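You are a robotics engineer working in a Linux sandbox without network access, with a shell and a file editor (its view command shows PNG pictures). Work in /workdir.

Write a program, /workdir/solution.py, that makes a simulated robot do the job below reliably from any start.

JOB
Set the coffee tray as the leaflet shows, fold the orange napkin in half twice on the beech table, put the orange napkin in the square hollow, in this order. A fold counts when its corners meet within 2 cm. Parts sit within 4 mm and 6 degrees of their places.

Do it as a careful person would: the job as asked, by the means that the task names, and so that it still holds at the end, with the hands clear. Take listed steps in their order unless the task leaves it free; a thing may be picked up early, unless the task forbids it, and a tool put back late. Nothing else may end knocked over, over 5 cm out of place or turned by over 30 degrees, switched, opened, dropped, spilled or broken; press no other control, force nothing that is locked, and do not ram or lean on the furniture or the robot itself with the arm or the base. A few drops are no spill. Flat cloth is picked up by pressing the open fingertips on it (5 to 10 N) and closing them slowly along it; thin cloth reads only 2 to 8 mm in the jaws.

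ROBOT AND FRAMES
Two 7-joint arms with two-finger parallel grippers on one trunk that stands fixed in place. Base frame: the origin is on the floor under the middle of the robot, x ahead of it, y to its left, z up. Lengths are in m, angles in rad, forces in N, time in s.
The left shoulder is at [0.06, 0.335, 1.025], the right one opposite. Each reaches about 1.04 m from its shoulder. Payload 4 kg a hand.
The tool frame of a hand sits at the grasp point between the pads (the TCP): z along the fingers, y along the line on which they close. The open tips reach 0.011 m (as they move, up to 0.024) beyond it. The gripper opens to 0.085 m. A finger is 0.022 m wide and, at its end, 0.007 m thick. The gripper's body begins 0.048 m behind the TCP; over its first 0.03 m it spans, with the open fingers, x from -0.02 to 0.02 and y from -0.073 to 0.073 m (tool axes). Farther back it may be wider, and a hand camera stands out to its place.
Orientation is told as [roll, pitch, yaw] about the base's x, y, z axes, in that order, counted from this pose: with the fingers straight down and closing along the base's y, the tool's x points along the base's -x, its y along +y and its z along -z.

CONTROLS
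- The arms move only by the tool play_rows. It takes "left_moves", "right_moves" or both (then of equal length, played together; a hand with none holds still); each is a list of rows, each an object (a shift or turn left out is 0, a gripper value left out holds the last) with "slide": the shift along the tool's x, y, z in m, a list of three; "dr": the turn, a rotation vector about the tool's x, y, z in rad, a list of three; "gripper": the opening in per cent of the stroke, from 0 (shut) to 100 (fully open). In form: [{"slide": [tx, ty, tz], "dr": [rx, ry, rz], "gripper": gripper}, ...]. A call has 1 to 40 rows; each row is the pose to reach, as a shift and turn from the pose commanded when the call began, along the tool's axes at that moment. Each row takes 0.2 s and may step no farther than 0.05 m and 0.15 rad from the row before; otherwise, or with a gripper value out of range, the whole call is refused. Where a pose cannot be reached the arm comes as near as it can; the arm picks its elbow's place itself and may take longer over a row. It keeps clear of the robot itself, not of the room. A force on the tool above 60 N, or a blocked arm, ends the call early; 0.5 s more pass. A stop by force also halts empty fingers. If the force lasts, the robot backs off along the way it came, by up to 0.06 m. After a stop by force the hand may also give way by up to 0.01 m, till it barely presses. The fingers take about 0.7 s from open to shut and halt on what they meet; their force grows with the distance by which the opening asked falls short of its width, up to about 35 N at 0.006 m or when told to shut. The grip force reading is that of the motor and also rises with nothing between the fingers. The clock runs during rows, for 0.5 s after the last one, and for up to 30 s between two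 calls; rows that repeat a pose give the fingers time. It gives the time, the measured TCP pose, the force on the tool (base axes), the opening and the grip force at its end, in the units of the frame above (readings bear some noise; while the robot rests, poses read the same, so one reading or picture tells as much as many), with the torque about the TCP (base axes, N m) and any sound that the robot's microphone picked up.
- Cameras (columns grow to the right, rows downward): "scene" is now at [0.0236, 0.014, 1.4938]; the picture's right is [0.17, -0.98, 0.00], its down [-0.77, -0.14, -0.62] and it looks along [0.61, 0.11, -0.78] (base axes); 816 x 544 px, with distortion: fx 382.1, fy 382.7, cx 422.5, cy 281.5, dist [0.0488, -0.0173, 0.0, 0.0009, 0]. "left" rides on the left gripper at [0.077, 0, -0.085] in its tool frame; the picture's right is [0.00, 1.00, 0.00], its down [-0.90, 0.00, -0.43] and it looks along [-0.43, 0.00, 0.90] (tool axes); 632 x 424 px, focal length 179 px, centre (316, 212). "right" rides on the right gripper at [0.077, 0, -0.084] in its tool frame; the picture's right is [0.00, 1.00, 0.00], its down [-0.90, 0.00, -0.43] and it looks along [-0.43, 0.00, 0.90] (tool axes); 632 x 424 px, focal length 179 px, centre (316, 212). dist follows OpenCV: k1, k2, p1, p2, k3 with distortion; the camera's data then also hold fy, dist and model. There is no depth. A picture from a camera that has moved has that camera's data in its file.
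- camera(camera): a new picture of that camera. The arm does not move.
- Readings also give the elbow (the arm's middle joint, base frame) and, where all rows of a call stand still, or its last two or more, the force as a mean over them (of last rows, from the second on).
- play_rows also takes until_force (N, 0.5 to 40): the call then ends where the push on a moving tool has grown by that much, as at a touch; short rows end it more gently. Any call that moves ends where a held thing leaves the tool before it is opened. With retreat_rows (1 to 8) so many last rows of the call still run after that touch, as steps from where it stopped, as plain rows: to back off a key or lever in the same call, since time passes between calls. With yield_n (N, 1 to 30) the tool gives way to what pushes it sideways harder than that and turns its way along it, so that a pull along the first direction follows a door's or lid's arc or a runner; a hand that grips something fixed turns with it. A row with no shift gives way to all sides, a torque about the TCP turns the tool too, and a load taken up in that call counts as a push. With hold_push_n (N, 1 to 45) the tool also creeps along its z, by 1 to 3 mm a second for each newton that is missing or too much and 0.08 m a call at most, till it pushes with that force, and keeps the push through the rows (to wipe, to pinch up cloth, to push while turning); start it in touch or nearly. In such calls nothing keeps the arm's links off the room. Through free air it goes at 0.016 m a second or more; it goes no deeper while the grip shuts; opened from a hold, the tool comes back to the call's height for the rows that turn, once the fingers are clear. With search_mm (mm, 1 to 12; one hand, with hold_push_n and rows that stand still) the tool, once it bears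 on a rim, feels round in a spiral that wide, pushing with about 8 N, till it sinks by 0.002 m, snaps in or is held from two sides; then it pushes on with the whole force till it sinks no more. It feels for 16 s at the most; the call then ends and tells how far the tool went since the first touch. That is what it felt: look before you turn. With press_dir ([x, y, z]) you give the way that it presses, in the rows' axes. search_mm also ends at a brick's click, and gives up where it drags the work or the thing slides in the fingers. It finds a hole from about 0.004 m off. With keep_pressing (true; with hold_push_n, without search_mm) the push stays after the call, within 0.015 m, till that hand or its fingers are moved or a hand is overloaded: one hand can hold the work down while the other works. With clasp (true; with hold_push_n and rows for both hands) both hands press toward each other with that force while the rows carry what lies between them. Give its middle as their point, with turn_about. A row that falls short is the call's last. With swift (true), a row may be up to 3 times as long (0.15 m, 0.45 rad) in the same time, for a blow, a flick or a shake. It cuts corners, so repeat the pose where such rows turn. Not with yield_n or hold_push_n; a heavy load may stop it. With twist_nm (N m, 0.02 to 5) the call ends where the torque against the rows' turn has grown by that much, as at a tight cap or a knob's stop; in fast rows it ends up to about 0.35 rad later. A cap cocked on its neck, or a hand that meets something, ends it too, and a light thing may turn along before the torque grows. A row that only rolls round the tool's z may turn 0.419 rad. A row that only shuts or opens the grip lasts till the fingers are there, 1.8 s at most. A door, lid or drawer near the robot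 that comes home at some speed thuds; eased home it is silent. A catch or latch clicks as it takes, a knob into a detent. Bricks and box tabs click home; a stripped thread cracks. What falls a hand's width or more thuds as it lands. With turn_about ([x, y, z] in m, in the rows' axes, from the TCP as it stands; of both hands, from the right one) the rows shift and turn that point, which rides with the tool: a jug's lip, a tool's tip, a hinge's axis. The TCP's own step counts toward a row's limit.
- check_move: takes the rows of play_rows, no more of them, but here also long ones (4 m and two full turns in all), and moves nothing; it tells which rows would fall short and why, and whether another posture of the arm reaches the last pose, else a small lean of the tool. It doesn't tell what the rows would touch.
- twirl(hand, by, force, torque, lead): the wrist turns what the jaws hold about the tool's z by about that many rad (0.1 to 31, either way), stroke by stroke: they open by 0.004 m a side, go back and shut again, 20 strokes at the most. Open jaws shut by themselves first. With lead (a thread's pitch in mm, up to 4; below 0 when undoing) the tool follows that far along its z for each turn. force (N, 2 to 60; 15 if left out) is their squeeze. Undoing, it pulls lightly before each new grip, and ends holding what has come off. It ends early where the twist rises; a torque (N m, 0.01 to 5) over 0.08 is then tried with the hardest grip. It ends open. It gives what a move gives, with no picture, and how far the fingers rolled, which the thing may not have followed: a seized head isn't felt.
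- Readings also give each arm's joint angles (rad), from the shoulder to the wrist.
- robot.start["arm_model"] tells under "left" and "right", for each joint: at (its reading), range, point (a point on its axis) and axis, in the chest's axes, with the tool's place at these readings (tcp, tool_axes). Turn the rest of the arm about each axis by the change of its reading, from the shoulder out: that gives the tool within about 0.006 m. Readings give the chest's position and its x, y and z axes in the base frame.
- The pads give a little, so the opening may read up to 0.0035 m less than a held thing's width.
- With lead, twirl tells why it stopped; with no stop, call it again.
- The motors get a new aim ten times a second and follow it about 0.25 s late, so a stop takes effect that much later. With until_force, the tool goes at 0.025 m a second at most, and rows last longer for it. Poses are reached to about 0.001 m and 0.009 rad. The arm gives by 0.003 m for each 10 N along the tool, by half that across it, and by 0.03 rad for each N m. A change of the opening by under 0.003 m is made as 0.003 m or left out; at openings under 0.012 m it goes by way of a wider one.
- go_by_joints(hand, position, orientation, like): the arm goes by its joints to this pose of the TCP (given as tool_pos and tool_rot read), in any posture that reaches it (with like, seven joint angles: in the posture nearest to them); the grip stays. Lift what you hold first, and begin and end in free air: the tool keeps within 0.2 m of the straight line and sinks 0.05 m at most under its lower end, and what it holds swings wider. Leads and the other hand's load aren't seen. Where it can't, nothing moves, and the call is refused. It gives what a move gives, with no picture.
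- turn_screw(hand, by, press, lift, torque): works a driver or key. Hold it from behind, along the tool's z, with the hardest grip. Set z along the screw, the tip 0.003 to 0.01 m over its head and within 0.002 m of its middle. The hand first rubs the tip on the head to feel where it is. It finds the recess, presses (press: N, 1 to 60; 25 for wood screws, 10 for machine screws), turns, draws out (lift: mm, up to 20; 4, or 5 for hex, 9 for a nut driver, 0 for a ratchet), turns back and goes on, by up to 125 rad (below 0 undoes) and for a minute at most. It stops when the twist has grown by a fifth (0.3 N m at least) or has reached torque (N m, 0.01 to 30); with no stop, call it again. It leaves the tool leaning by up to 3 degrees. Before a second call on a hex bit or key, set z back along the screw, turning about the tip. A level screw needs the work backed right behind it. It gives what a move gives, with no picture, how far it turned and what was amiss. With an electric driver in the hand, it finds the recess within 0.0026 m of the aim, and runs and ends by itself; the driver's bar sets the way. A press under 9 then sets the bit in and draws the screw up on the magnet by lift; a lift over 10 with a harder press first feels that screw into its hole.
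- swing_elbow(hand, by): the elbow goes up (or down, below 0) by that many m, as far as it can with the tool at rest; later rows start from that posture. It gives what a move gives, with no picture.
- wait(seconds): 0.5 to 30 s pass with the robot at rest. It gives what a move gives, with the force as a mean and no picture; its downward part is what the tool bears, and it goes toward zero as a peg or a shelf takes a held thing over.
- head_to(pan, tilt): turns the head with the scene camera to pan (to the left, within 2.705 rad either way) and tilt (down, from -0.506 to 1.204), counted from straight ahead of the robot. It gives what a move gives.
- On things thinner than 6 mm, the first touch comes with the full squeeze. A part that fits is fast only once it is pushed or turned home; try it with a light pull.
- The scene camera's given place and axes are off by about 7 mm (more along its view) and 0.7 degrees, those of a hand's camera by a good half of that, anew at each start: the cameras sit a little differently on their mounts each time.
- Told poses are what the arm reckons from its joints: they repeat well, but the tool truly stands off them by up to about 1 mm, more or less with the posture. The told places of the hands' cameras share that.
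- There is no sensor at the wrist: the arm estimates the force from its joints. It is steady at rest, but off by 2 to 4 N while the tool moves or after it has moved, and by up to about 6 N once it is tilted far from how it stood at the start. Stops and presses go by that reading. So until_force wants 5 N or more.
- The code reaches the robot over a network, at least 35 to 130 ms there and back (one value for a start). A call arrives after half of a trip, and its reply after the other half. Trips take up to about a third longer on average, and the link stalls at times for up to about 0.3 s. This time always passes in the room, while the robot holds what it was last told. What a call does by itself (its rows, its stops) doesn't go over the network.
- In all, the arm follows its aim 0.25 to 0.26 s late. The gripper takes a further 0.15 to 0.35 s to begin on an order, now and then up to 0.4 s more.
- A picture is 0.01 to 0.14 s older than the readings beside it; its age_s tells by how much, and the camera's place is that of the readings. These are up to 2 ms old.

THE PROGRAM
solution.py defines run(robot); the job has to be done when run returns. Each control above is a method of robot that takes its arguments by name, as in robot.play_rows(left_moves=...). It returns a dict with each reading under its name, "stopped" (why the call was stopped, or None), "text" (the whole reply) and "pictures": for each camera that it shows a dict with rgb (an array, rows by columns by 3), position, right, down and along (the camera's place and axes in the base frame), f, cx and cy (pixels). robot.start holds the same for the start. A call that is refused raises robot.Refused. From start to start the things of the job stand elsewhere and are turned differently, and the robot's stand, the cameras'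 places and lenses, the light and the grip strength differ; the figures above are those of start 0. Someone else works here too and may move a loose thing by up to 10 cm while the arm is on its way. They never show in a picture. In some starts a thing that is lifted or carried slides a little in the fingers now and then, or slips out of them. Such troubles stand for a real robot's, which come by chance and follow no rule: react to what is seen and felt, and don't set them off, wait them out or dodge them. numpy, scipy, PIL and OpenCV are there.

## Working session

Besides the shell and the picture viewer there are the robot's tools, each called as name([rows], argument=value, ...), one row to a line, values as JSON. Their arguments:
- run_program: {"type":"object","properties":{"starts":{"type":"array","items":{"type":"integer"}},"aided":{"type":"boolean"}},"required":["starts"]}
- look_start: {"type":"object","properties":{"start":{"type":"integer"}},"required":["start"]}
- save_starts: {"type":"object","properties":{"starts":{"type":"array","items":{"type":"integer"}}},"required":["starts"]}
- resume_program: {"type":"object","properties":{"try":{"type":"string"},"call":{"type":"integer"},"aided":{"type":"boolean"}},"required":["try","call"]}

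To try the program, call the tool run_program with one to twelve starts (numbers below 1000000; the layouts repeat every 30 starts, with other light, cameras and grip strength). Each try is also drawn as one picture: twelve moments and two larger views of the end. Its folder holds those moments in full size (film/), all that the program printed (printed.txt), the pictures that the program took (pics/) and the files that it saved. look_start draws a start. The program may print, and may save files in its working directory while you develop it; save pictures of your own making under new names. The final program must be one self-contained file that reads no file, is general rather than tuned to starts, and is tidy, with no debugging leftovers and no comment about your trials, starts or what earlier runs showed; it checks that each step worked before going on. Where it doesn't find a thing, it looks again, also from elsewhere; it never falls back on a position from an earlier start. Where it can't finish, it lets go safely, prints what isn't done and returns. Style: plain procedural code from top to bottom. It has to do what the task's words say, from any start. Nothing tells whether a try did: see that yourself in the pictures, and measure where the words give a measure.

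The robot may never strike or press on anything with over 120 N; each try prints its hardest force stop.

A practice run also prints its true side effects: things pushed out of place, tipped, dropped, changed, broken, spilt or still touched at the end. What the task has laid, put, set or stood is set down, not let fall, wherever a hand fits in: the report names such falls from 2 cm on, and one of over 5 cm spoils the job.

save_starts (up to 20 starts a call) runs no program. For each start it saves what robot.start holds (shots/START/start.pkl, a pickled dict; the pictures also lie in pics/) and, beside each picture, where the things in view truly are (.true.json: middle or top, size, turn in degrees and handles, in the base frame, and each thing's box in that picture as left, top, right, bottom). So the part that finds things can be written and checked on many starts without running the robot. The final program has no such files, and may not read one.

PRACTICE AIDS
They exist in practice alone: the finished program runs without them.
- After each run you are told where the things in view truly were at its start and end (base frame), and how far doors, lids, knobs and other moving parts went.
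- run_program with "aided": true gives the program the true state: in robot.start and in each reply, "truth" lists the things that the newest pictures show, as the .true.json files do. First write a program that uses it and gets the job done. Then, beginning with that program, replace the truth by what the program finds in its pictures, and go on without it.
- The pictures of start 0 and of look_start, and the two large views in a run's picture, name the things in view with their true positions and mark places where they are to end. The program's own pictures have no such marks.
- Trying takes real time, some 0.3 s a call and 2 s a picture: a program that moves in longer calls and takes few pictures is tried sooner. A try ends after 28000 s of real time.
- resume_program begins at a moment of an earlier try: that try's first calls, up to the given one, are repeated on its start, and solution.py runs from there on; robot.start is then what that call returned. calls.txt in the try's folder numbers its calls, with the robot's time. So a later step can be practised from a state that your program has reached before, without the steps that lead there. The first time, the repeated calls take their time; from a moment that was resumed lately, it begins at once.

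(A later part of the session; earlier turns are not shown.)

```bash
cd /workdir; cat src/c_parts.py; cat src/w_run.py
```

```text
# ---------------------------------------------------------------- getting about

TRAVEL_HEIGHT = 0.145
# The hands keep to the front half of the table, clear of the leaflet.
WORK_DEPTH = 0.38


def rest_pose(hand):
    return at_height(shoulder(hand) + 0.46 * direction(0.35 * SIDE[hand]), 0.26), tool_axes(0.0, 0.2)


def route(hand, position, axes):
    """The way to a pose over all that stands on the table."""
    here, turned = pose(hand)
    return [(at_height(here, max(here[2], TRAVEL_HEIGHT)), turned),
            (at_height(position, max(position[2], TRAVEL_HEIGHT)), axes), (position, axes)]


def make_room(hand, point):
    """Send the other hand to its rest if it is near where this one is to work."""
    other = OTHER[hand]
    here = pose(other)[0]
    if (here[1] - point[1]) * SIDE[other] < 0.36 and np.linalg.norm(here - rest_pose(other)[0]) > 0.02:
        move({other: route(other, *rest_pose(other))})


def travel(hand, position, axes):
    make_room(hand, position)
    if np.linalg.norm(pose(hand)[0] - position) > 0.002 or np.abs(pose(hand)[1] - axes).max() > 0.02:
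        rise, *rest = route(hand, position, axes)
        if rise[0][2] > pose(hand)[0][2] + 0.01:
            move({hand: [rise]})
        move({hand: rest}, opening=STROKE)


def nearer_hand(point):
    return min(HANDS, key=lambda hand: np.linalg.norm(point - shoulder(hand)))


def look_at(point, distance=0.3, hand=None):
    hand = hand or nearer_hand(point)
    travel(hand, *view_pose(hand, point, distance))
    return look(hand)


def survey():
    """Find the table, learn how the hand cameras sit, and find the trays, the napkin and the parts."""
    robot = world["robot"]
    pan, tilt = robot.start["head pan, tilt"]
    for offset in (0.0, 0.6, -0.6, 1.2, -1.2):
        world["now"] = robot.head_to(pan=pan + offset, tilt=tilt)
        if find_table(prepared(snapshot("scene"))):
            break
    else:
        return False
    shots = {hand: [] for hand in HANDS}
    targets = {hand: np.array([0.18, 0.26 * SIDE[hand], 0.0]) for hand in HANDS}
    sense = {hand: np.sign(winding(hand)) for hand in HANDS}
    for distance in (0.3, 0.35):
        for heading, tilt in ((2.7, 0.1), (1.9, 0.45), (1.1, 0.0), (0.2, 0.2), (-0.6, 0.45)):
            move({hand: [view_pose(hand, target, distance, bearing(hand, target) + sense[hand] * heading, tilt)]
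                  for hand, target in targets.items()}, opening=STROKE)
            for hand in HANDS:
                shots[hand].append(snapshot(hand))
        mounts = {hand: find_mount(shots[hand]) for hand in HANDS}
        if all(sure for _, sure in mounts.values()):
            break
    world["mount"] = {hand: mounts[hand][0] for hand in HANDS}
    views = {hand: [prepared(remounted(shot, world["mount"][hand])) for shot in shots[hand][-4:]] for hand in HANDS}
    world["table tint"] = {hand: table_tint(views[hand]) for hand in HANDS}
    settle_table(views["left"] + views["right"])
    return take_stock(views["left"][1:] + views["right"][1:])


def take_stock(views):
    """Find the trays, the napkin and the loose parts; look again, also from elsewhere, for what is missing."""
    for x, y in ((0.2, 0.25), (0.12, 0.2), (0.3, 0.36), (None, None)):
        if views and find_tray(views, "tray") and find_tray(views, "blue tray"):
            find_heap(views)
            for name in [name for name in SECTIONS if name not in world["set"]]:
                place, score = find_part(views, name)
                if score > 0.33:
                    world[name] = place
            return True
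        if x is not None:
            views = [look_at(np.array([x, y * SIDE[hand], 0.0])) for hand in HANDS]
    return False


def peek_position(target, axes, height):
    """Where the TCP is at this height when its camera sees the target past what the fingers hold."""
    start = target - 0.066 * axes[:, 0]
    return start + (height - start[2]) / axes[2, 2] * axes[:, 2]


def two_looks(hand, target, axes):
    """Two close views of a place, from side by side."""
    views = []
    for side in (-0.045, 0.045):
        position = peek_position(target, axes, TRAVEL_HEIGHT) + side * axes[:, 1]
        travel(hand, position, within_reach(hand, position, axes))
        views.append(look(hand))
    return views


def search_for(name, near):
    """Look for a part near a place, then all over the table, and see from close by how it lies."""
    world.pop(name, None)
    places = grid([0.12, 0.33], [-0.4, -0.15, 0.1, 0.35], [0.0]).reshape(-1, 3)
    for point in [at_height(near, 0.0)] + sorted(places, key=lambda place: np.linalg.norm(place - near)):
        views = [look_at(point, 0.27)]
        place, score = find_fallen(views, name, [seat(name), *likely_spots(views, name, 3)])
        if score > 0.3:
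            middle = placed(place, part_middle(name))
            hand = nearer_hand(middle)
            views = two_looks(hand, middle, view_pose(hand, middle, 0.22)[1])
            place, score = find_fallen(views, name, [seat(name), at_height(middle, ground_height(middle))])
            if score > 0.33:
                world[name] = place
                return True
    return False


# ---------------------------------------------------------------- setting the tray

# Where an upright part is held: height on its axis, how far the fingertips go past that, and its width there.
HOLDS = {"holder": (0.029, 0.013, 0.057), "cup": (0.038, 0.007, 0.047), "dome": (0.032, 0.006, 0.014),
         "tumbler": (0.062, 0.018, 0.05), "dish": (0.026, 0.011, 0.059), "sweet": (0.014, 0.005, 0.038),
         "lid": (0.027, 0.008, 0.016)}
JAW_ROOM = 0.015


def hold_of(name):
    if world[name][1][2, 2] > 0.8:
        return HOLDS[name]
    return 1.2 * part_middle(name)[2], 0.006, 2 * SECTIONS[name][:, 0].max()


def obstacles(*but):
    """Points on the tops of the table, the trays, the heaped napkin and the parts."""
    ground = table_grid(0.008, 0.0).reshape(-1, 3)
    ground[:, 2] = ground_height(ground)
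    rim = placed(world["blue tray"], rectangle(BLUE_TRAY_SIZE - 0.004)[0] + 0.014 * UP)
    parts = [placed(world[name], SURFACES[name]) for name in SECTIONS if name in world and name not in but]
    return np.vstack([ground, rim, world["heap"], *parts])


def around(point, cloud):
    return cloud[np.linalg.norm(cloud - point, axis=1) < 0.25]


def clearance(position, axes, opening, cloud, enough=0.01):
    """The least gap between the gripper and the points, up to what is enough."""
    local = (cloud - position) @ axes
    boxes = gripper_boxes(opening)
    local = local[((local > boxes.min((0, 1)) - enough) & (local < boxes.max((0, 1)) + enough)).all(1), None]
    return np.maximum(boxes[:, 0] - local, local - boxes[:, 1]).max(-1).min(initial=enough)


def merit_of(hand, position, axes, opening, cloud):
    """How good a pose is to work in: in reach, clear of things, little twisted and leaning away from the shoulder."""
    ahead = direction(bearing(hand, position))
    twist = pose_numbers(hand, position, axes)[6] - bearing(hand, position)
    if abs(twist) > 2.7 or not all(reaches(hand, at_height(position, z), axes) for z in (position[2], TRAVEL_HEIGHT)):
        return -np.inf
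    gap, lean = clearance(position, axes, opening, cloud), at_height(axes[:, 2], 0.0)
    awry = np.linalg.norm(lean) * (np.linalg.norm(lean) - lean @ ahead)
    return 400 * min(gap, 0.004) + 100 * gap - 0.1 * twist ** 2 - 3 * awry


def grasp(name, place, axes):
    """The TCP's position for holding the part at this place, and the part's place in the tool frame."""
    height, depth, span = hold_of(name)
    position = placed(place, height * UP) - (tip_length(span) - depth) * axes[:, 2]
    return position, ((place[0] - position) @ axes, axes.T @ place[1])


def put_position(name, held, spot, axes):
    """The TCP's position at which the held part touches down on the spot."""
    return resting(name, spot, axes @ held[1])[0] - axes @ held[0]


def plan_carry(hand, name, goal):
    """How the hand best takes a level part to the goal: (hand, goal, axes to pick, axes to put), and its merit."""
    cloud = obstacles(name, SEATS[name][0])
    spots = world[name][0], goal + 0.016 * UP * (name == "sweet")
    clouds, plans = [around(spot, cloud) for spot in spots], []
    for tilt in np.arange(0.0, 0.75, 0.07):
        ends = []
        for spot, near in zip(spots, clouds):
            choices = [tool_axes(bearing(hand, spot) + twist, tilt) for twist in np.arange(-1.6, 2.1, 0.1)]
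            ends.append(best_of((axes, merit_of(hand, grasp(name, (spot, LEVEL), axes)[0], axes,
                                                HOLDS[name][2] + JAW_ROOM, near)) for axes in choices))
        plans.append(((hand, goal, ends[0][0], ends[1][0]), ends[0][1] + ends[1][1] - 0.5 * tilt - 4 * tilt ** 2))
    return best_of(plans)


def plan_righting(hand, name, goal):
    """Like plan_carry, for a tilted or fallen part that is to be set down as nearly upright as can be."""
    cloud, opening, axis = obstacles(name), hold_of(name)[2] + JAW_ROOM, world[name][1][:, 2]
    near, picks = around(world[name][0], cloud) - 0.002 * UP, []
    for offset, tilt, side in itertools.product(np.arange(-0.8, 0.9, 0.4), np.arange(0.05, 1.1, 0.125), (-1, 1)):
        along = tool_axes(bearing(hand, world[name][0]) + offset, tilt)[:, 2]
        across = side * unit(np.cross(along, axis))
        axes = np.column_stack([np.cross(across, along), across, along])
        merit = merit_of(hand, grasp(name, world[name], axes)[0], axes, opening, near)
        picks.append((axes, merit - 2 * np.arccos(-along @ axis) - tilt ** 2 + 0.3 * side))
    pick_axes, pick_merit = best_of(picks)
    held = grasp(name, world[name], pick_axes)[1]
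    needed = np.arctan2(held[1][0, 2], -held[1][2, 2])
    near, puts = around(goal, cloud) - 0.004 * UP, []
    for most, heading in itertools.product((0.65, 0.8, 0.95, 1.1), np.arange(0, 2 * np.pi, 0.2)):
        axes = tool_axes(heading, np.clip(needed, -most, most))
        merit = merit_of(hand, put_position(name, held, goal, axes), axes, opening, near)
        puts.append((axes, merit - 3 * max(abs(needed) - most, 0.0)))
    put_axes, put_merit = best_of(puts)
    return (hand, goal, pick_axes, put_axes), pick_merit + put_merit


def relay_spot(name):
    """A free and flat place, off the table's edge, that both hands reach well."""
    spots = grid(np.arange(0.1, 0.3, 0.015), np.arange(-0.4, 0.4, 0.015), [0.0]).reshape(-1, 3)
    spots[:, 2] = ground_height(spots)
    cloud, merits = obstacles(name), []
    for spot in spots:
        gaps = np.linalg.norm((cloud - spot)[:, :2], axis=1) - np.clip(cloud[:, 2], 0.01, 0.03)
        room = gaps[np.abs(cloud[:, 2] - spot[2]) > 0.002].min()
        strain = np.clip([np.linalg.norm(spot - shoulder(hand)) for hand in HANDS], 0.76, 0.9).sum()
        merits.append(10 * min(room, 0.04) - strain - 0.2 * np.linalg.norm(spot - [0.2, -0.1, 0.0]))
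    return spots[np.argmax(merits)]


def holds(hand):
    return abs(width(hand) - world["grip view"]["opening"]) < 0.004


def has_slid(name, view):
    """Whether the held part's edges have left the places that they had in the picture when it was gripped."""
    before = world["grip view"]
    place = placed(before["tool"], world["held"][0]), before["tool"][1] @ world["held"][1]
    points, tangents = part_outline(name, (before["position"] - place[0]) @ place[1])
    outline = placed(place, points), tangents @ place[1].T
    edges, normals, clear = nearest_edges(before, *outline, 3)
    now, _, found = nearest_edges({**view, "position": before["position"], "axes": before["axes"]}, *outline, 3)
    clear &= edge_strength(before, edges, normals) > 0.03
    world["score"] = (clear & found & (np.linalg.norm(now - edges, axis=1) < 1.1)).sum() / clear.sum()
    return (clear & found & (np.linalg.norm(now - edges, axis=1) < 1.1)).sum() < 0.5 * clear.sum()


def pick(hand, name, axes):
    """Look at the part from close by and grip it, unless it has been moved. Tells whether it is held."""
    top = at_height(placed(world[name], part_middle(name)), placed(world[name], SURFACES[name])[:, 2].max())
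    upright = axes if axes[2, 2] < -0.85 else tool_axes(pose_numbers(hand, top, axes)[6], 0.5, bearing(hand, top))
    position = peek_position(top, upright, max(top[2] + 0.06, 0.115))
    travel(hand, position, within_reach(hand, position, upright))
    place, score = find_part([look(hand)], name)
    if score < 0.3 or np.linalg.norm(place[0] - world[name][0]) > 0.008:
        return False
    world[name] = place
    span = hold_of(name)[2]
    position = grasp(name, place, axes)[0]
    move({hand: [(at_height(position, pose(hand)[0][2]), axes), (at_height(position, top[2] + 0.035), axes)]},
         opening=span + JAW_ROOM)
    move({hand: [(position, axes)]}, speed=0.05, until_force=10)
    if np.linalg.norm(pose(hand)[0] - position) < 0.007:
        grip([hand], np.linspace(span + JAW_ROOM, span - 0.01, 4))
    if abs(width(hand) - span + 0.001) > 0.005:
        let_go(hand, span + JAW_ROOM)
        return False
    world["grip view"] = look(hand)
    position, axes = pose(hand)
    world["held"] = (place[0] - position) @ axes * [1, 0, 1], axes.T @ place[1]
    return True


def let_go(hand, opening):
    grip([hand], np.linspace(width(hand), opening, 4)[1:])
    shift([hand], max(TRAVEL_HEIGHT - pose(hand)[0][2], 0.04) * UP, speed=0.12)


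def low_way(hand, start, goal, cloud, room):
    """The shares and places of a short way that goes round what is tall and keeps off the table's edge."""
    shares = np.linspace(0, 1, int(np.linalg.norm(goal - start) / 0.02) + 3)[:, None]
    bulge = np.sqrt(shares * (1 - shares)) * np.cross(UP, goal - start)
    tall = cKDTree(np.vstack([cloud[cloud[:, 2] > 0.02], shoulder(hand)])[:, :2])
    ways = []
    for first, last in itertools.product(np.arange(-8, 9) / 4, repeat=2):
        way = start + shares * (goal - start) + (first + shares * (last - first)) * bulge
        toll = 1 + 12 * (tall.query(way[:, :2])[0] < room) + 30 * ((way[:, 0] < 0.075) | (way[:, 0] > WORK_DEPTH))
        toll += 15 * (np.linalg.norm(way - shoulder(hand), axis=1) > 0.86)
        ways.append((way, -np.linalg.norm(np.diff(way, axis=0), axis=1) @ (toll[1:] + toll[:-1])))
    return zip(shares, best_of(ways)[0])


def carry(hand, name, goal, axes):
    """Bring the TCP over the goal, with the held part no higher than need be. Tells whether it is still held."""
    height, depth, span = HOLDS[name]
    margin = SECTIONS[name][:, 1].max() - height + depth
    cloud, radius = obstacles(name), SECTIONS[name][:, 0].max()
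    first, last = pose_numbers(hand, *pose(hand), winding(hand)), pose_numbers(hand, goal, axes)
    way = []
    for share, position in low_way(hand, first[:3], goal, cloud, radius + 0.02):
        turned = within_reach(hand, position, numbers_pose(first + share * (last - first))[1])
        body = position + placed(world["held"], SURFACES[name]) @ turned.T
        near = around(position, cloud)
        ground = near[cKDTree(body[:, :2]).query(near[:, :2])[0] < 0.007, 2].max(initial=0.0)
        position[2] += ground + np.clip(margin, 0.012, 0.023) - body[:, 2].min()
        while clearance(position, turned, span, near) < 0.006:
            position[2] += 0.004
        way.append((position, turned))
    heights = maximum_filter([position[2] for position, _ in way], 3)
    heights[[0, -1]] = np.maximum(heights[[0, -1]], [first[2], goal[2]])
    way = [(at_height(position, z), turned) for (position, turned), z in zip(way, heights)]
    return not move({hand: way[:1] + way}, speed=0.2) and holds(hand)


def see_tray(views):
    """Measure the coffee tray anew; what has been set on it goes along."""
    place, share = fit_outline(views, tray_outline, world["tray"], SLIDE_AND_SPIN, (5, 3, 2, 1.5))
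    if share < 0.4:
        turned = [(world["tray"][0], turn(angle * UP) @ world["tray"][1]) for angle in np.arange(-0.15, 0.16, 0.03)]
        place, _ = best_of(best_shift(views[0], lambda eye: [column[::4] for column in tray_outline(eye)],
                                      place, 0.1, 0.0025) for place in turned)
        place, share = fit_outline(views, tray_outline, place, SLIDE_AND_SPIN, (5, 3, 2, 1.5))
    world["score"] = share
    if share > 0.35:
        world["tray"] = place
        for name, foot in world["set"].items():
            world[name] = placed(place, foot), LEVEL
    return share > 0.35


def see_seat(view, name):
    base = SEATS[name][0]
    if not see_tray([view]):
        return False
    if base != "tray":
        rim = SECTIONS[base][:, 1].max() - 0.012
        world[base], _ = fit_outline([view], lambda eye: part_outline(base, eye, rim), world[base], SLIDE, (2, 1.5))
    return True


def lower(hand, position, axes, sink):
    """Lower the hand to a position, slowly over the last stretch. Tells how far short of it something stopped it."""
    over = at_height(position, pose(hand)[0][2]), axes
    move({hand: [over, over]}, speed=0.1)
    if over[0][2] < position[2] + sink + 0.008 or not move({hand: [(position + (sink + 0.005) * UP, axes)]},
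                                                           speed=0.05, until_force=8):
        move({hand: [(position, axes)]}, speed=0.01, until_force=7)
    return pose(hand)[0][2] - position[2]


def put_in_seat(hand, name, axes):
    """Look at the seat past the held part and lower the part into it, trying beside it if it meets a rim."""
    sink = SEATS[name][2]
    height = put_position(name, world["held"], seat(name), axes)[2] + sink + 0.015
    if not carry(hand, name, peek_position(seat(name) + sink * UP, axes, height), axes):
        return False
    view = look(hand)
    if not see_seat(view, name) or has_slid(name, view):
        return False
    # The fingers don't fit into the dish, so the sweet is let go when they are just over its rim.
    fingertips = HOLDS[name][0] - HOLDS[name][1] - 0.01 * abs(axes[2, 0])
    spare = max(sink - fingertips, 0.0) * (name == "sweet")
    position = put_position(name, world["held"], seat(name) + spare * UP, axes)
    if carry(hand, name, position, axes):
        for offset in np.vstack([np.zeros(3), 0.0022 * ring(6)[[0, 3, 1, 4, 2, 5]]]):
            if lower(hand, position + offset, axes, sink - spare) < 0.0035:
                return holds(hand)
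            shift([hand], 0.006 * UP)
            if not holds(hand) or has_slid(name, look(hand)):
                break
    return False


def see_seated(hand, name, axes):
    """See from two sides how the part has come to sit."""
    views = two_looks(hand, seat(name) + 0.03 * UP, axes)
    see_tray(views)
    freedom, hidden = (SLIDE, -1.0) if name == "sweet" else (ANY_WAY, SEATS[name][2])
    world[name], score = settle_part(views, name, (seat(name), LEVEL), freedom, hidden)
    world["score"] = world[name][0] - seat(name), world[name][1][:2, 2], score
    if score < 0.25:
        del world[name]


def is_home(name):
    """Whether the part was last seen level in its seat; from then on it is known by its place on the tray."""
    offset = placed(world[name], 2 * part_middle(name)) - 2 * part_middle(name) - seat(name)
    if np.hypot(*offset[:2]) < 0.005 and abs(offset[2]) < 0.0045 and world[name][1][2, 2] > np.cos(0.1):
        world[name] = seat(name) + at_height(offset, 0.0) / 2, LEVEL
        world["set"][name] = (world[name][0] - world["tray"][0]) @ world["tray"][1]
    return name in world["set"]


def plan_move(name):
    """Straight to the seat if one hand can do that, else to a free spot between the hands."""
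    foot, axes = world[name]
    if axes[2, 2] < 0.997:
        spot = relay_spot(name)
        return best_of(plan_righting(hand, name, spot) for hand in HANDS)
    plan, merit = plan_carry(nearer_hand(seat(name)), name, seat(name))
    if merit > 3.5 or np.linalg.norm(foot - shoulder(plan[0])) < 0.8:
        if np.ptp(ground_height(foot + SECTIONS[name][1, 0] * ring(16))) == 0:
            return plan, merit
    return plan_carry(nearer_hand(foot), name, relay_spot(name))


def set_part(name):
    """Bring a part to its seat; find it again and stand it up if it gets away. Tells whether it sits there."""
    near = world["blue tray"][0]
    for _ in range(14):
        if name not in world and not search_for(name, near):
            return False
        if is_home(name):
            return True
        (hand, goal, pick_axes, put_axes), merit = plan_move(name)
        if merit == -np.inf:
            return False
        make_room(hand, goal)
        (near, lay), opening = world[name], hold_of(name)[2] + JAW_ROOM
        if not pick(hand, name, pick_axes):
            del world[name]
            continue
        if np.array_equal(goal, seat(name)):
            if put_in_seat(hand, name, put_axes):
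                let_go(hand, opening)
                see_seated(hand, name, put_axes)
                near = seat(name)
                continue
            goal = relay_spot(name)
        position = put_position(name, world["held"], goal - 0.001 * UP, put_axes)
        if holds(hand) and carry(hand, name, position, put_axes):
            lower(hand, position, put_axes, 0.002)
        world[name], near = (goal, LEVEL), pose(hand)[0]
        if not holds(hand) or lay[2, 2] < 0.9:
            del world[name]
        let_go(hand, opening)
    return False


def run(robot):
    world.clear()
    world.update(robot=robot, now=robot.start, axes=LEVEL, origin=TABLE_HEIGHT * UP, set={}, heap=np.zeros((0, 3)))
    survey()
    for name in SECTIONS:
        if not set_part(name):
            print("Not done:", name)
            return
```

```bash
cd /workdir; cat src/z_dev.py src/x9.py tmp/joblib.py; cat tmp/res.sh tmp/lg.sh tmp/t31.py tmp/top.py; sed -n 1,110p src/b_things.py
```

```text
# ---- practice only
import pickle, time, functools, traceback
np.set_printoptions(suppress=True, linewidth=250, precision=4)
REC = []; TRUTH = {}; DEPTH = [0]; T0 = time.time(); NPIC = [0]
NAMES={'holder':'copper cup holder','cup':'porcelain cup','dome':'copper dome','tumbler':'teal tumbler','dish':'brass sweet dish','sweet':'pink sweet','lid':'brass dish lid','tray':'walnut coffee tray','blue tray':'blue cup tray'}
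def log(*a):
    with open('log.txt', 'a') as f: print(' ' * DEPTH[0], *a, file=f)
def brief(x):
    if isinstance(x, np.ndarray):
        if x.shape == (3, 3): return 'R(h%.2f t%.2f)' % (np.arctan2(x[1, 0], x[0, 0]), np.arccos(min(1, abs(x[2, 2]))))
        return str(x.round(4).tolist()) if x.size <= 12 else f'<{x.shape}>'
    if isinstance(x, dict): return '<view>' if 'rgb' in x else '{' + ', '.join(f'{k}:{brief(v)}' for k, v in x.items()) + '}'
    if isinstance(x, (list, tuple)): return '(' + ', '.join(brief(v) for v in x[:8]) + ')'
    if isinstance(x, (float, np.floating)): return '%.4f' % x
    return str(x)
class Spy:
    def __init__(s, r): s.r = r; s.start = r.start; s.Refused = r.Refused; s.keep('start', {}, r.start)
    def keep(s, n, kw, out):
        o = dict(out); o['pictures'] = {c: {**p, 'rgb': cv2.imencode('.png', p['rgb'])[1]} for c, p in (out.get('pictures') or {}).items()}
        REC.append(1)
        with open('rec.pkl', 'ab') as f: pickle.dump((n, kw, o), f)
        for t in out.get('truth') or []:
            old = TRUTH.get(t['name']); TRUTH[t['name']] = t
            if t['name'] in NAMES.values() and 'origin' in world and (old is None or np.abs(np.subtract(old['centre'], t['centre'])).max() > 0.0005 or old['tilt'] != t['tilt']):
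                log('   TRUE', t['name'], to_frame(t['centre'])[:2], 'foot %.3f' % (t['foot_top_z'][0] - 0.74), 'tilt', t['tilt'], 'yaw', t['yaw'])
            if 'napkin' in t['name'] and 'origin' in world and (old is None or np.abs(np.subtract(old['own_corners'], t['own_corners'])).max() > 0.002):
                log('   TRUE napkin', [(to_frame(c) * 1000).round().astype(int).tolist() for c in t['own_corners']], t.get('lies_open'), 'top %.3f' % (t['top_z'] - 0.74), {k: v for k, v in t.items() if k not in ('name','centre','corners','top_z','own_corners','lies_open','box')})
    def __getattr__(s, n):
        def call(**kw):
            out = getattr(s.r, n)(**kw)
            if n == 'camera': log(f'#{len(REC)} cam', kw['camera'])
            elif n != 'wait' and 'clock' in out:
                hs = [h for h in HANDS if h + '_moves' in kw]; old = world['now']; world['now'] = out; txt = []
                for h in hs:
                    p, A = pose(h); world['now'] = old; p0, A0 = pose(h); world['now'] = out
                    miss = np.linalg.norm(p0 + A0 @ kw[h + '_moves'][-1].get('slide', [0, 0, 0]) - p)
                    txt.append(f"{h[0].upper()}{len(kw[h + '_moves'])} {(p * 1000).round(1).tolist()} {brief(A)} F{np.round(out[h + '_ft_force']).astype(int).tolist()} w{out[h + '_width'] * 1000:.1f}" + (f' MISS{miss * 1000:.0f}' if miss > 0.004 else ''))
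                world['now'] = old
                extra = [l for l in out['text'].split('\n') if not l.startswith(('left_', 'right_', 'chest', 'head', 'clock')) and l.strip() and 'joints allow' not in l]
                log(f"#{len(REC)} t{out['clock']:.0f}/{time.time() - T0:.0f}", n if n != 'play_rows' else '', *txt, ' '.join(extra)[:260])
            s.keep(n, kw, out)
            return out
        return call
def traced(f):
    @functools.wraps(f)
    def g(*a, **k):
        quiet = f.__name__.startswith(('find_', 'see_', 'plan_', 'relay', 'has_'))
        if not quiet: log('>', f.__name__, brief(a), brief(k) if k else '')
        world.pop('score', None); DEPTH[0] += 1
        if not quiet:
            with open('worlds.pkl', 'ab') as fh: pickle.dump((len(REC), f.__name__, {k: v for k, v in world.items() if k not in ('robot', 'now')}), fh)
        out = f(*a, **k); DEPTH[0] -= 1
        name = next((x for x in a if isinstance(x, str) and x in NAMES), None)
        log('<', f.__name__, name or '', brief(out), brief(world.pop('score', '')), brief(world[name]) if name in world and quiet else '')
        return out
    return g
for _n in 'find_table find_mount take_stock find_tray find_part set_part plan_carry relay_spot pick put_in_seat see_tray see_seat lower see_seated find_fallen search_for plan_righting has_slid'.split() + globals().get('TRACE', []):
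    if _n in globals(): globals()[_n] = traced(globals()[_n])
import os
SIG = {(0.5321, 0.5318, 0.4581, -0.0395): 0, (0.4877, 0.4111, 0.3763, -0.0158): 1, (0.557, 0.4305, 0.4473, -0.1064): 2, (0.454, -0.07, 0.4972, -0.5646): 3, (0.4483, 0.4238, 0.5316, -0.1119): 4, (0.3026, 0.7392, 0.4592, -0.0259): 5, (0.5453, 0.4393, 0.536, -0.0886): 6, (0.4837, 0.3988, 0.3735, -0.0432): 7, (0.4726, 0.3909, 0.4577, -0.0445): 8, (0.4383, 0.4483, 0.5377, -0.0792): 9, (0.4758, 0.5836, 0.3759, -0.0078): 10, (0.436, 0.5259, 0.3764, 0.0143): 11, (0.4613, 0.4244, 0.376, 0.0011): 12, (0.4925, 0.3036, 0.5251, -0.1391): 13, (0.4586, 0.4407, 0.4561, -0.0567): 14, (0.4638, 0.4221, 0.376, -0.0069): 15, (0.4807, 0.533, 0.4547, -0.0653): 16, (0.4822, 0.4008, 0.3738, -0.0413): 17, (0.5636, 0.4211, 0.4557, -0.0604): 18, (0.541, 0.4205, 0.445, -0.1151): 19, (0.316, 0.7266, 0.4545, -0.0708): 20, (0.5723, 0.4314, 0.3749, -0.0295): 21, (0.456, 0.2956, 0.4529, -0.0807): 22, (0.4974, 0.4645, 0.4567, -0.0538): 23, (0.4939, 0.4715, 0.4508, -0.0891): 24, (0.3042, 0.7347, 0.4524, -0.0825): 25, (0.4972, 0.5655, 0.3755, 0.0183): 26, (0.5086, 0.3667, 0.3749, -0.0309): 27, (0.5183, 0.4683, 0.3761, -0.0107): 28, (0.4942, 0.4519, 0.3751, -0.0297): 29}
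def layout(robot): return SIG[min(SIG, key=lambda k: np.abs(np.subtract(k, list(robot.start['left_tool_pos'][:2]) + list(robot.start['right_tool_pos'][:2]))).sum())]
_run = run
def run(robot):
    log(os.getcwd(), layout(robot))
    try: _run(Spy(robot))
    except Exception: log(traceback.format_exc()); print(traceback.format_exc()[-600:])
    print('real', round(time.time() - T0), 'clock', world['now']['clock'])


TRACE = 'lift_by_tip lift_by_edge pinch stretch draw_out near_corners turn_over fold_once fold_again put_napkin'.split()
V = {}
def true_corners(): return np.array([to_frame(c) for c in TRUTH['orange napkin']['own_corners']]) * 1000
def result(tag, *extra):
    c = true_corners()[world.get('order', [0, 1, 2, 3])]
    t = ' '.join(map(str, ('RESULT', tag, c[0].round().astype(int).tolist(), *[(a - b).round().astype(int).tolist() for a, b in ((c[1], c[0]), (c[2], c[3]), (c[3], c[0]))], 'max %d' % max(np.linalg.norm(a - b) for a in c for b in c), 'top %d' % (1000 * TRUTH['orange napkin']['top_z'] - 740), 'w%.1f/%.1f' % (1000 * width('left'), 1000 * width('right')), *extra)))
    log(t); print(t, file=open('/workdir/tmp/jobs.out', 'a'))
def run(robot):
    jobs = open('/workdir/tmp/jobs.txt').read().strip().split('\n')
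    open('/workdir/tmp/jobs.txt', 'w').write('\n'.join(jobs[1:]))
    name, call, code = jobs[0].split(' ', 2)
    print('==', os.getcwd()[14:], jobs[0], file=open('/workdir/tmp/jobs.out', 'a'))
    ws = []
    with open(f'/workdir/runs/{name}/worlds.pkl', 'rb') as fh:
        while True:
            try: ws.append(pickle.load(fh))
            except EOFError: break
    world.clear(); world.update(([w for w in ws if w[0] <= int(call) + 1] or ws[:1])[-1][2]); world.update(robot=robot, now=robot.start)
    exec(open('/workdir/tmp/joblib.py').read(), globals())
    exec(code, globals())
def say(*a): print(*a, file=open('/workdir/tmp/jobs.out', 'a'))
def corners_now(tag): say(tag, true_corners()[world['order']].round().astype(int).tolist(), 'w%.1f/%.1f' % (1000 * width('left'), 1000 * width('right')), 'top %d' % (1000 * TRUTH['orange napkin']['top_z'] - 740))
V['way'] = ((0.0, 0.165), (0.083, 0.15), (0.083, 0.135), (0.055, 0.11), (-0.052, 0.013))
def rest():
    abreast(*stance(), (0.17, 0.18), (-0.06, 0.18), (-0.06, 0.05), (0.12, 0.04), (0.16, 0.008)); corners_now('laid')
    ok = fold_again(napkin_outline([look(h) for h in HANDS])); outline = see_folded(); result('fold2', ok); corners_now('fold2')
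    if not ok: return
    ok = put_napkin(outline); result('put', ok); corners_now('put')
    look_at(placed(world['tray'], SQUARE_MIDDLE), 0.25)
for d in $(ls -d runs/$1_start* | sort -V); do echo "== ${d#runs/}"; awk '/^ *#[0-9]+/{match($0,/#[0-9]+/); k=substr($0,RSTART,RLENGTH)} /RESULT|Error/{print k, $0}' $d/log.txt | sed 's/  *RESULT//' | cut -c1-150; done
awk -v a=$3 -v b=$4 '/^ *#[0-9]+/{match($0,/#[0-9]+/); k=substr($0,RSTART+1,RLENGTH-1)+0} k>=a&&k<=b' runs/$1_start$2/log.txt | grep -v " cam " | cut -c1-${5:-200}
exec(open('/workdir/tmp/dev.py').read())
def body(tip,A,op=0.0): return placed((tip-tip_length(op)*A[:,2],A),np.vstack([grid(*np.linspace(*box, 7).T).reshape(-1, 3) for box in gripper_boxes(op)]))
def gap(t1,A1,t2,A2,op=0.0): return int(1000*cKDTree(body(t1,A1)).query(body(t2,A2,op))[0].min())
if __name__=='__main__':
  L=np.array([0,0,0.008]);R=np.array([0,-0.11,0.005])
  for lp,ll in((0.2,0),(0.2,-0.3),(0,-0.3),(0.3,-0.4),(0,-0.2)):
    print(lp,ll,[((p,l),gap(L,edge_axes(lp,ll),R,edge_axes(p,l)), gap(L,edge_axes(lp,ll),R+0.03*np.array([np.cos(p),0,np.sin(p)]),edge_axes(p,l),0.06)) for p,l in((0.95,0),(0.95,0.25),(0.8,0.25),(0.7,0.25))])
  for s in np.linspace(0,1,9): print(s,gap(np.array([0.1,0,0]),tool_axes(np.pi*(s-.5),0.3,-np.pi/2-0.9*s),np.zeros(3),tool_axes(np.pi*(.5-s),np.interp(s,[0,.6,1],[.9,.7,.45]),0.0)))
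exec(open('/workdir/tmp/strip.py').read().split("if __name__")[0])
n=int(sys.argv[1]); x0,x1,y0,y1=map(float,sys.argv[2].split(',')); res=(y1-y0)*n/1600; T=[]
for s in sys.argv[3:]:
    d,*ks=s.split(':'); run=load_run(d if '_' in d else d+'*')
    for k in ks:
        k=min(cams(run),key=lambda j:abs(j-int(k))); g=[j for j in cams(run) if abs(j-k)<=2]; restore(run,k)
        im,px=top([view_at(run,j) for j in g],res,0.004 if y1>-0.1 else 0.013,x0,x1,y0,y1)
        for x in np.arange(0,x1,0.05):
            for y in np.arange(-0.4,0.3,0.05): cv2.drawMarker(im,px((x,y)),(0,0,0),0,5)
        t=truth_at(run,g[-1]).get('orange napkin')
        for i,c in enumerate(t['own_corners'] if t else []): cv2.circle(im,px(to_frame(c)),3,[(255,0,0),(255,255,255)][i%2],1)
        cv2.putText(im,f'{d}#{k}',(2,12),0,0.45,(0,0,0)); T.append(im)
sheet(T,n,'/workdir/tmp/a.jpg')


# ---------------------------------------------------------------- the things

TABLE_HEIGHT = 0.74
TABLE_SIZE = np.array([0.79, 1.19])
BLUE_TRAY_SIZE = np.array([0.25, 0.26])
TRAY_SIZE = np.array([0.3, 0.204])
TRAY_TOP = 0.016
HOLLOW_FLOOR = 0.008
SQUARE_MIDDLE = np.array([-0.048, 0.0, HOLLOW_FLOOR])
SQUARE_SIZE = np.array([0.188, 0.188])
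# x, y and radius of the round hollows, in the coffee tray's frame.
HOLLOWS = {"holder": (0.0984, 0.066, 0.019), "tumbler": (0.0984, 0.004, 0.023), "dish": (0.0984, -0.0625, 0.027)}

# Ranges of log red/green, log green/blue and log brightness, counted from the table's own tint.
TINTS = {"holder": ((0.35, 0.0, -1.5), (1.9, 0.75, 0.1)), "cup": ((-0.28, -0.4, -2.2), (-0.04, -0.07, 0.5)),
         "dome": ((0.14, -0.02, -0.55), (0.75, 0.45, 0.35)), "tumbler": ((-2.0, -0.5, -1.6), (-0.5, 0.3, 0.1)),
         "dish": ((0.05, 0.45, -1.5), (0.85, 1.9, 0.25)), "sweet": ((-0.08, -0.52, -0.5), (0.33, -0.17, 0.5)),
         "lid": ((-0.1, 0.33, -0.5), (0.24, 1.1, 0.4)), "blue tray": ((-0.65, -0.75, -1.6), (-0.24, -0.35, -0.1)),
         "tray": ((0.0, -0.25, -2.2), (0.35, 0.15, -0.35)), "napkin": ((0.22, 0.05, -0.6), (1.2, 0.8, 0.4)),
         "table": ((-0.1, -0.13, -0.6), (0.15, 0.25, 0.5))}

# The parts in the leaflet's order. Each is round: its section is given as (radius, height) in mm.
SECTIONS = {
    "holder": [(0, 0), (17, 0), (17, 9), (23.5, 10), (26.7, 19), (28.5, 38), (25.5, 38), (24, 14), (0, 14)],
    "cup": [(0, 0), (20.5, 0), (22.5, 3), (23.5, 42), (20.3, 42), (19.3, 3), (0, 3)],
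    "dome": [(0, 0), (18, 0), (18, 6), (24.8, 6), (23.5, 9.5), (20, 14.5), (14, 20), (5, 24), (3.5, 26), (6, 28.5),
             (7, 32), (6.5, 35.5), (3.5, 38), (0, 39)],
    "tumbler": [(0, 0), (21.3, 0), (25, 75), (22.5, 75), (19.5, 10.5), (0, 10.5)],
    "dish": [(0, 0), (25, 0), (25, 9), (27.5, 12), (29.4, 34), (26, 34), (21, 9), (0, 9)],
    "sweet": [(0, 0), (19, 0), (19.2, 14.5), (17.5, 16), (0, 16)],
    "lid": [(0, 0), (24, 0), (24, 6), (29.3, 7), (29, 8.5), (18, 11.5), (4, 14), (4, 22), (8, 24), (8, 30), (5, 32),
            (0, 32)]}
SECTIONS = {name: np.array(section) / 1000 for name, section in SECTIONS.items()}
# The tilts at which a part that has fallen over can come to rest.
LYING_TILTS = {"holder": (1.1, 1.5, np.pi), "cup": (1.55, np.pi), "dome": (2.15,), "tumbler": (1.52, np.pi),
               "dish": (1.48, np.pi), "sweet": (1.57,), "lid": (2.35,)}
# What a part sits in, how high over that thing's foot, and how far it sinks in.
SEATS = {"holder": ("tray", HOLLOW_FLOOR, 0.008), "cup": ("holder", 0.014, 0.024), "dome": ("cup", 0.036, 0.006),
         "tumbler": ("tray", HOLLOW_FLOOR, 0.008), "dish": ("tray", HOLLOW_FLOOR, 0.008),
         "sweet": ("dish", 0.009, 0.025), "lid": ("dish", 0.028, 0.006)}
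LEVEL = np.eye(3)
SLIDE = np.eye(6)[:2] * 0.01
SLIDE_AND_SPIN = np.eye(6)[[0, 1, 5]] * [[0.01], [0.01], [0.05]]
ANY_WAY = np.diag([0.01, 0.01, 0.01, 0.1, 0.1, 0.1])


def ring(count):
    return np.array([direction(angle) for angle in np.arange(count) * 2 * np.pi / count])


def rectangle(size, step=0.006):
    """Points round a rectangle about the origin, with their tangents."""
    corners = np.array([[1, 1, 0], [-1, 1, 0], [-1, -1, 0], [1, -1, 0]]) * at_height(size, 0) / 2
    sides = [np.linspace(a, b, int(np.linalg.norm(b - a) / step) + 1)[1:-1]
             for a, b in zip(corners, np.roll(corners, -1, 0))]
    return np.vstack(sides), np.vstack([unit(np.gradient(side, axis=0)) for side in sides])


def placed(place, points):
    return place[0] + points @ place[1].T


def outside_by(place, size, points, middle=np.zeros(3)):
    """How far points lie outside a rectangle; below zero within it."""
    return (np.abs((points - placed(place, middle)) @ place[1])[..., :2] - size / 2).max(-1)


def tinted(view, name, points):
    """At each point: whether the view shows the thing's tint there, and whether it shows the point at all."""
    low, high = np.array(TINTS[name]) + world["table tint"][view["camera"]]
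    pixels = project(view, points)
    seen = sample(view["free"], pixels)
    return seen * sample(cv2.inRange(view["tint"], low, high), pixels) / 255, seen


def tint_map(views, name, points):
    """The share of the views that show the thing's tint at each point; steep views count most."""
    hits, total = 0.0, 1e-3
    for view in views:
        weight = unit(view["position"] - points)[..., 2] ** 4
        hit, seen = tinted(view, name, points)
        hits, total = hits + weight * hit, total + weight * seen
    return hits / total


def best_rectangle(evidence, points, size, angles, allowed=True):
    """The place of the rectangle that has most evidence inside and least around it, and its score."""
    step = points[1, 0, 0] - points[0, 0, 0]
    span = np.arange(-(half := int(np.linalg.norm(size) / 2 / step) + 6), half + 1) * step
    best = (-np.inf, None)
    for angle in angles:
        gap = outside_by((np.zeros(3), turn(angle * UP)), size, grid(span, span, [0.0])[:, :, 0]) / step
        inner, outer = (gap < 0) * (1 + 4.0 * (gap > -6)), 1.0 * ((gap > 0) & (gap < 6))
        scores = cv2.filter2D(evidence.astype(np.float32), -1, inner / inner.sum() - outer / outer.sum(),
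                              borderType=cv2.BORDER_CONSTANT) * allowed
        if scores.max() > best[0]:
            best = scores.max(), (at_height(points.reshape(-1, 3)[scores.argmax()], 0), turn(angle * UP))
    return best[::-1]


def table_grid(step, z):
    return grid(np.arange(-0.04, 0.5, step), np.arange(-0.62, 0.62, step), [z])[:, :, 0]


def set_frame(table, views=()):
    """Move the frame to the middle of the table's front edge, and the views with it."""
    middle, axes = table
    origin = middle - axes[:, 0] * TABLE_SIZE[0] / 2
```

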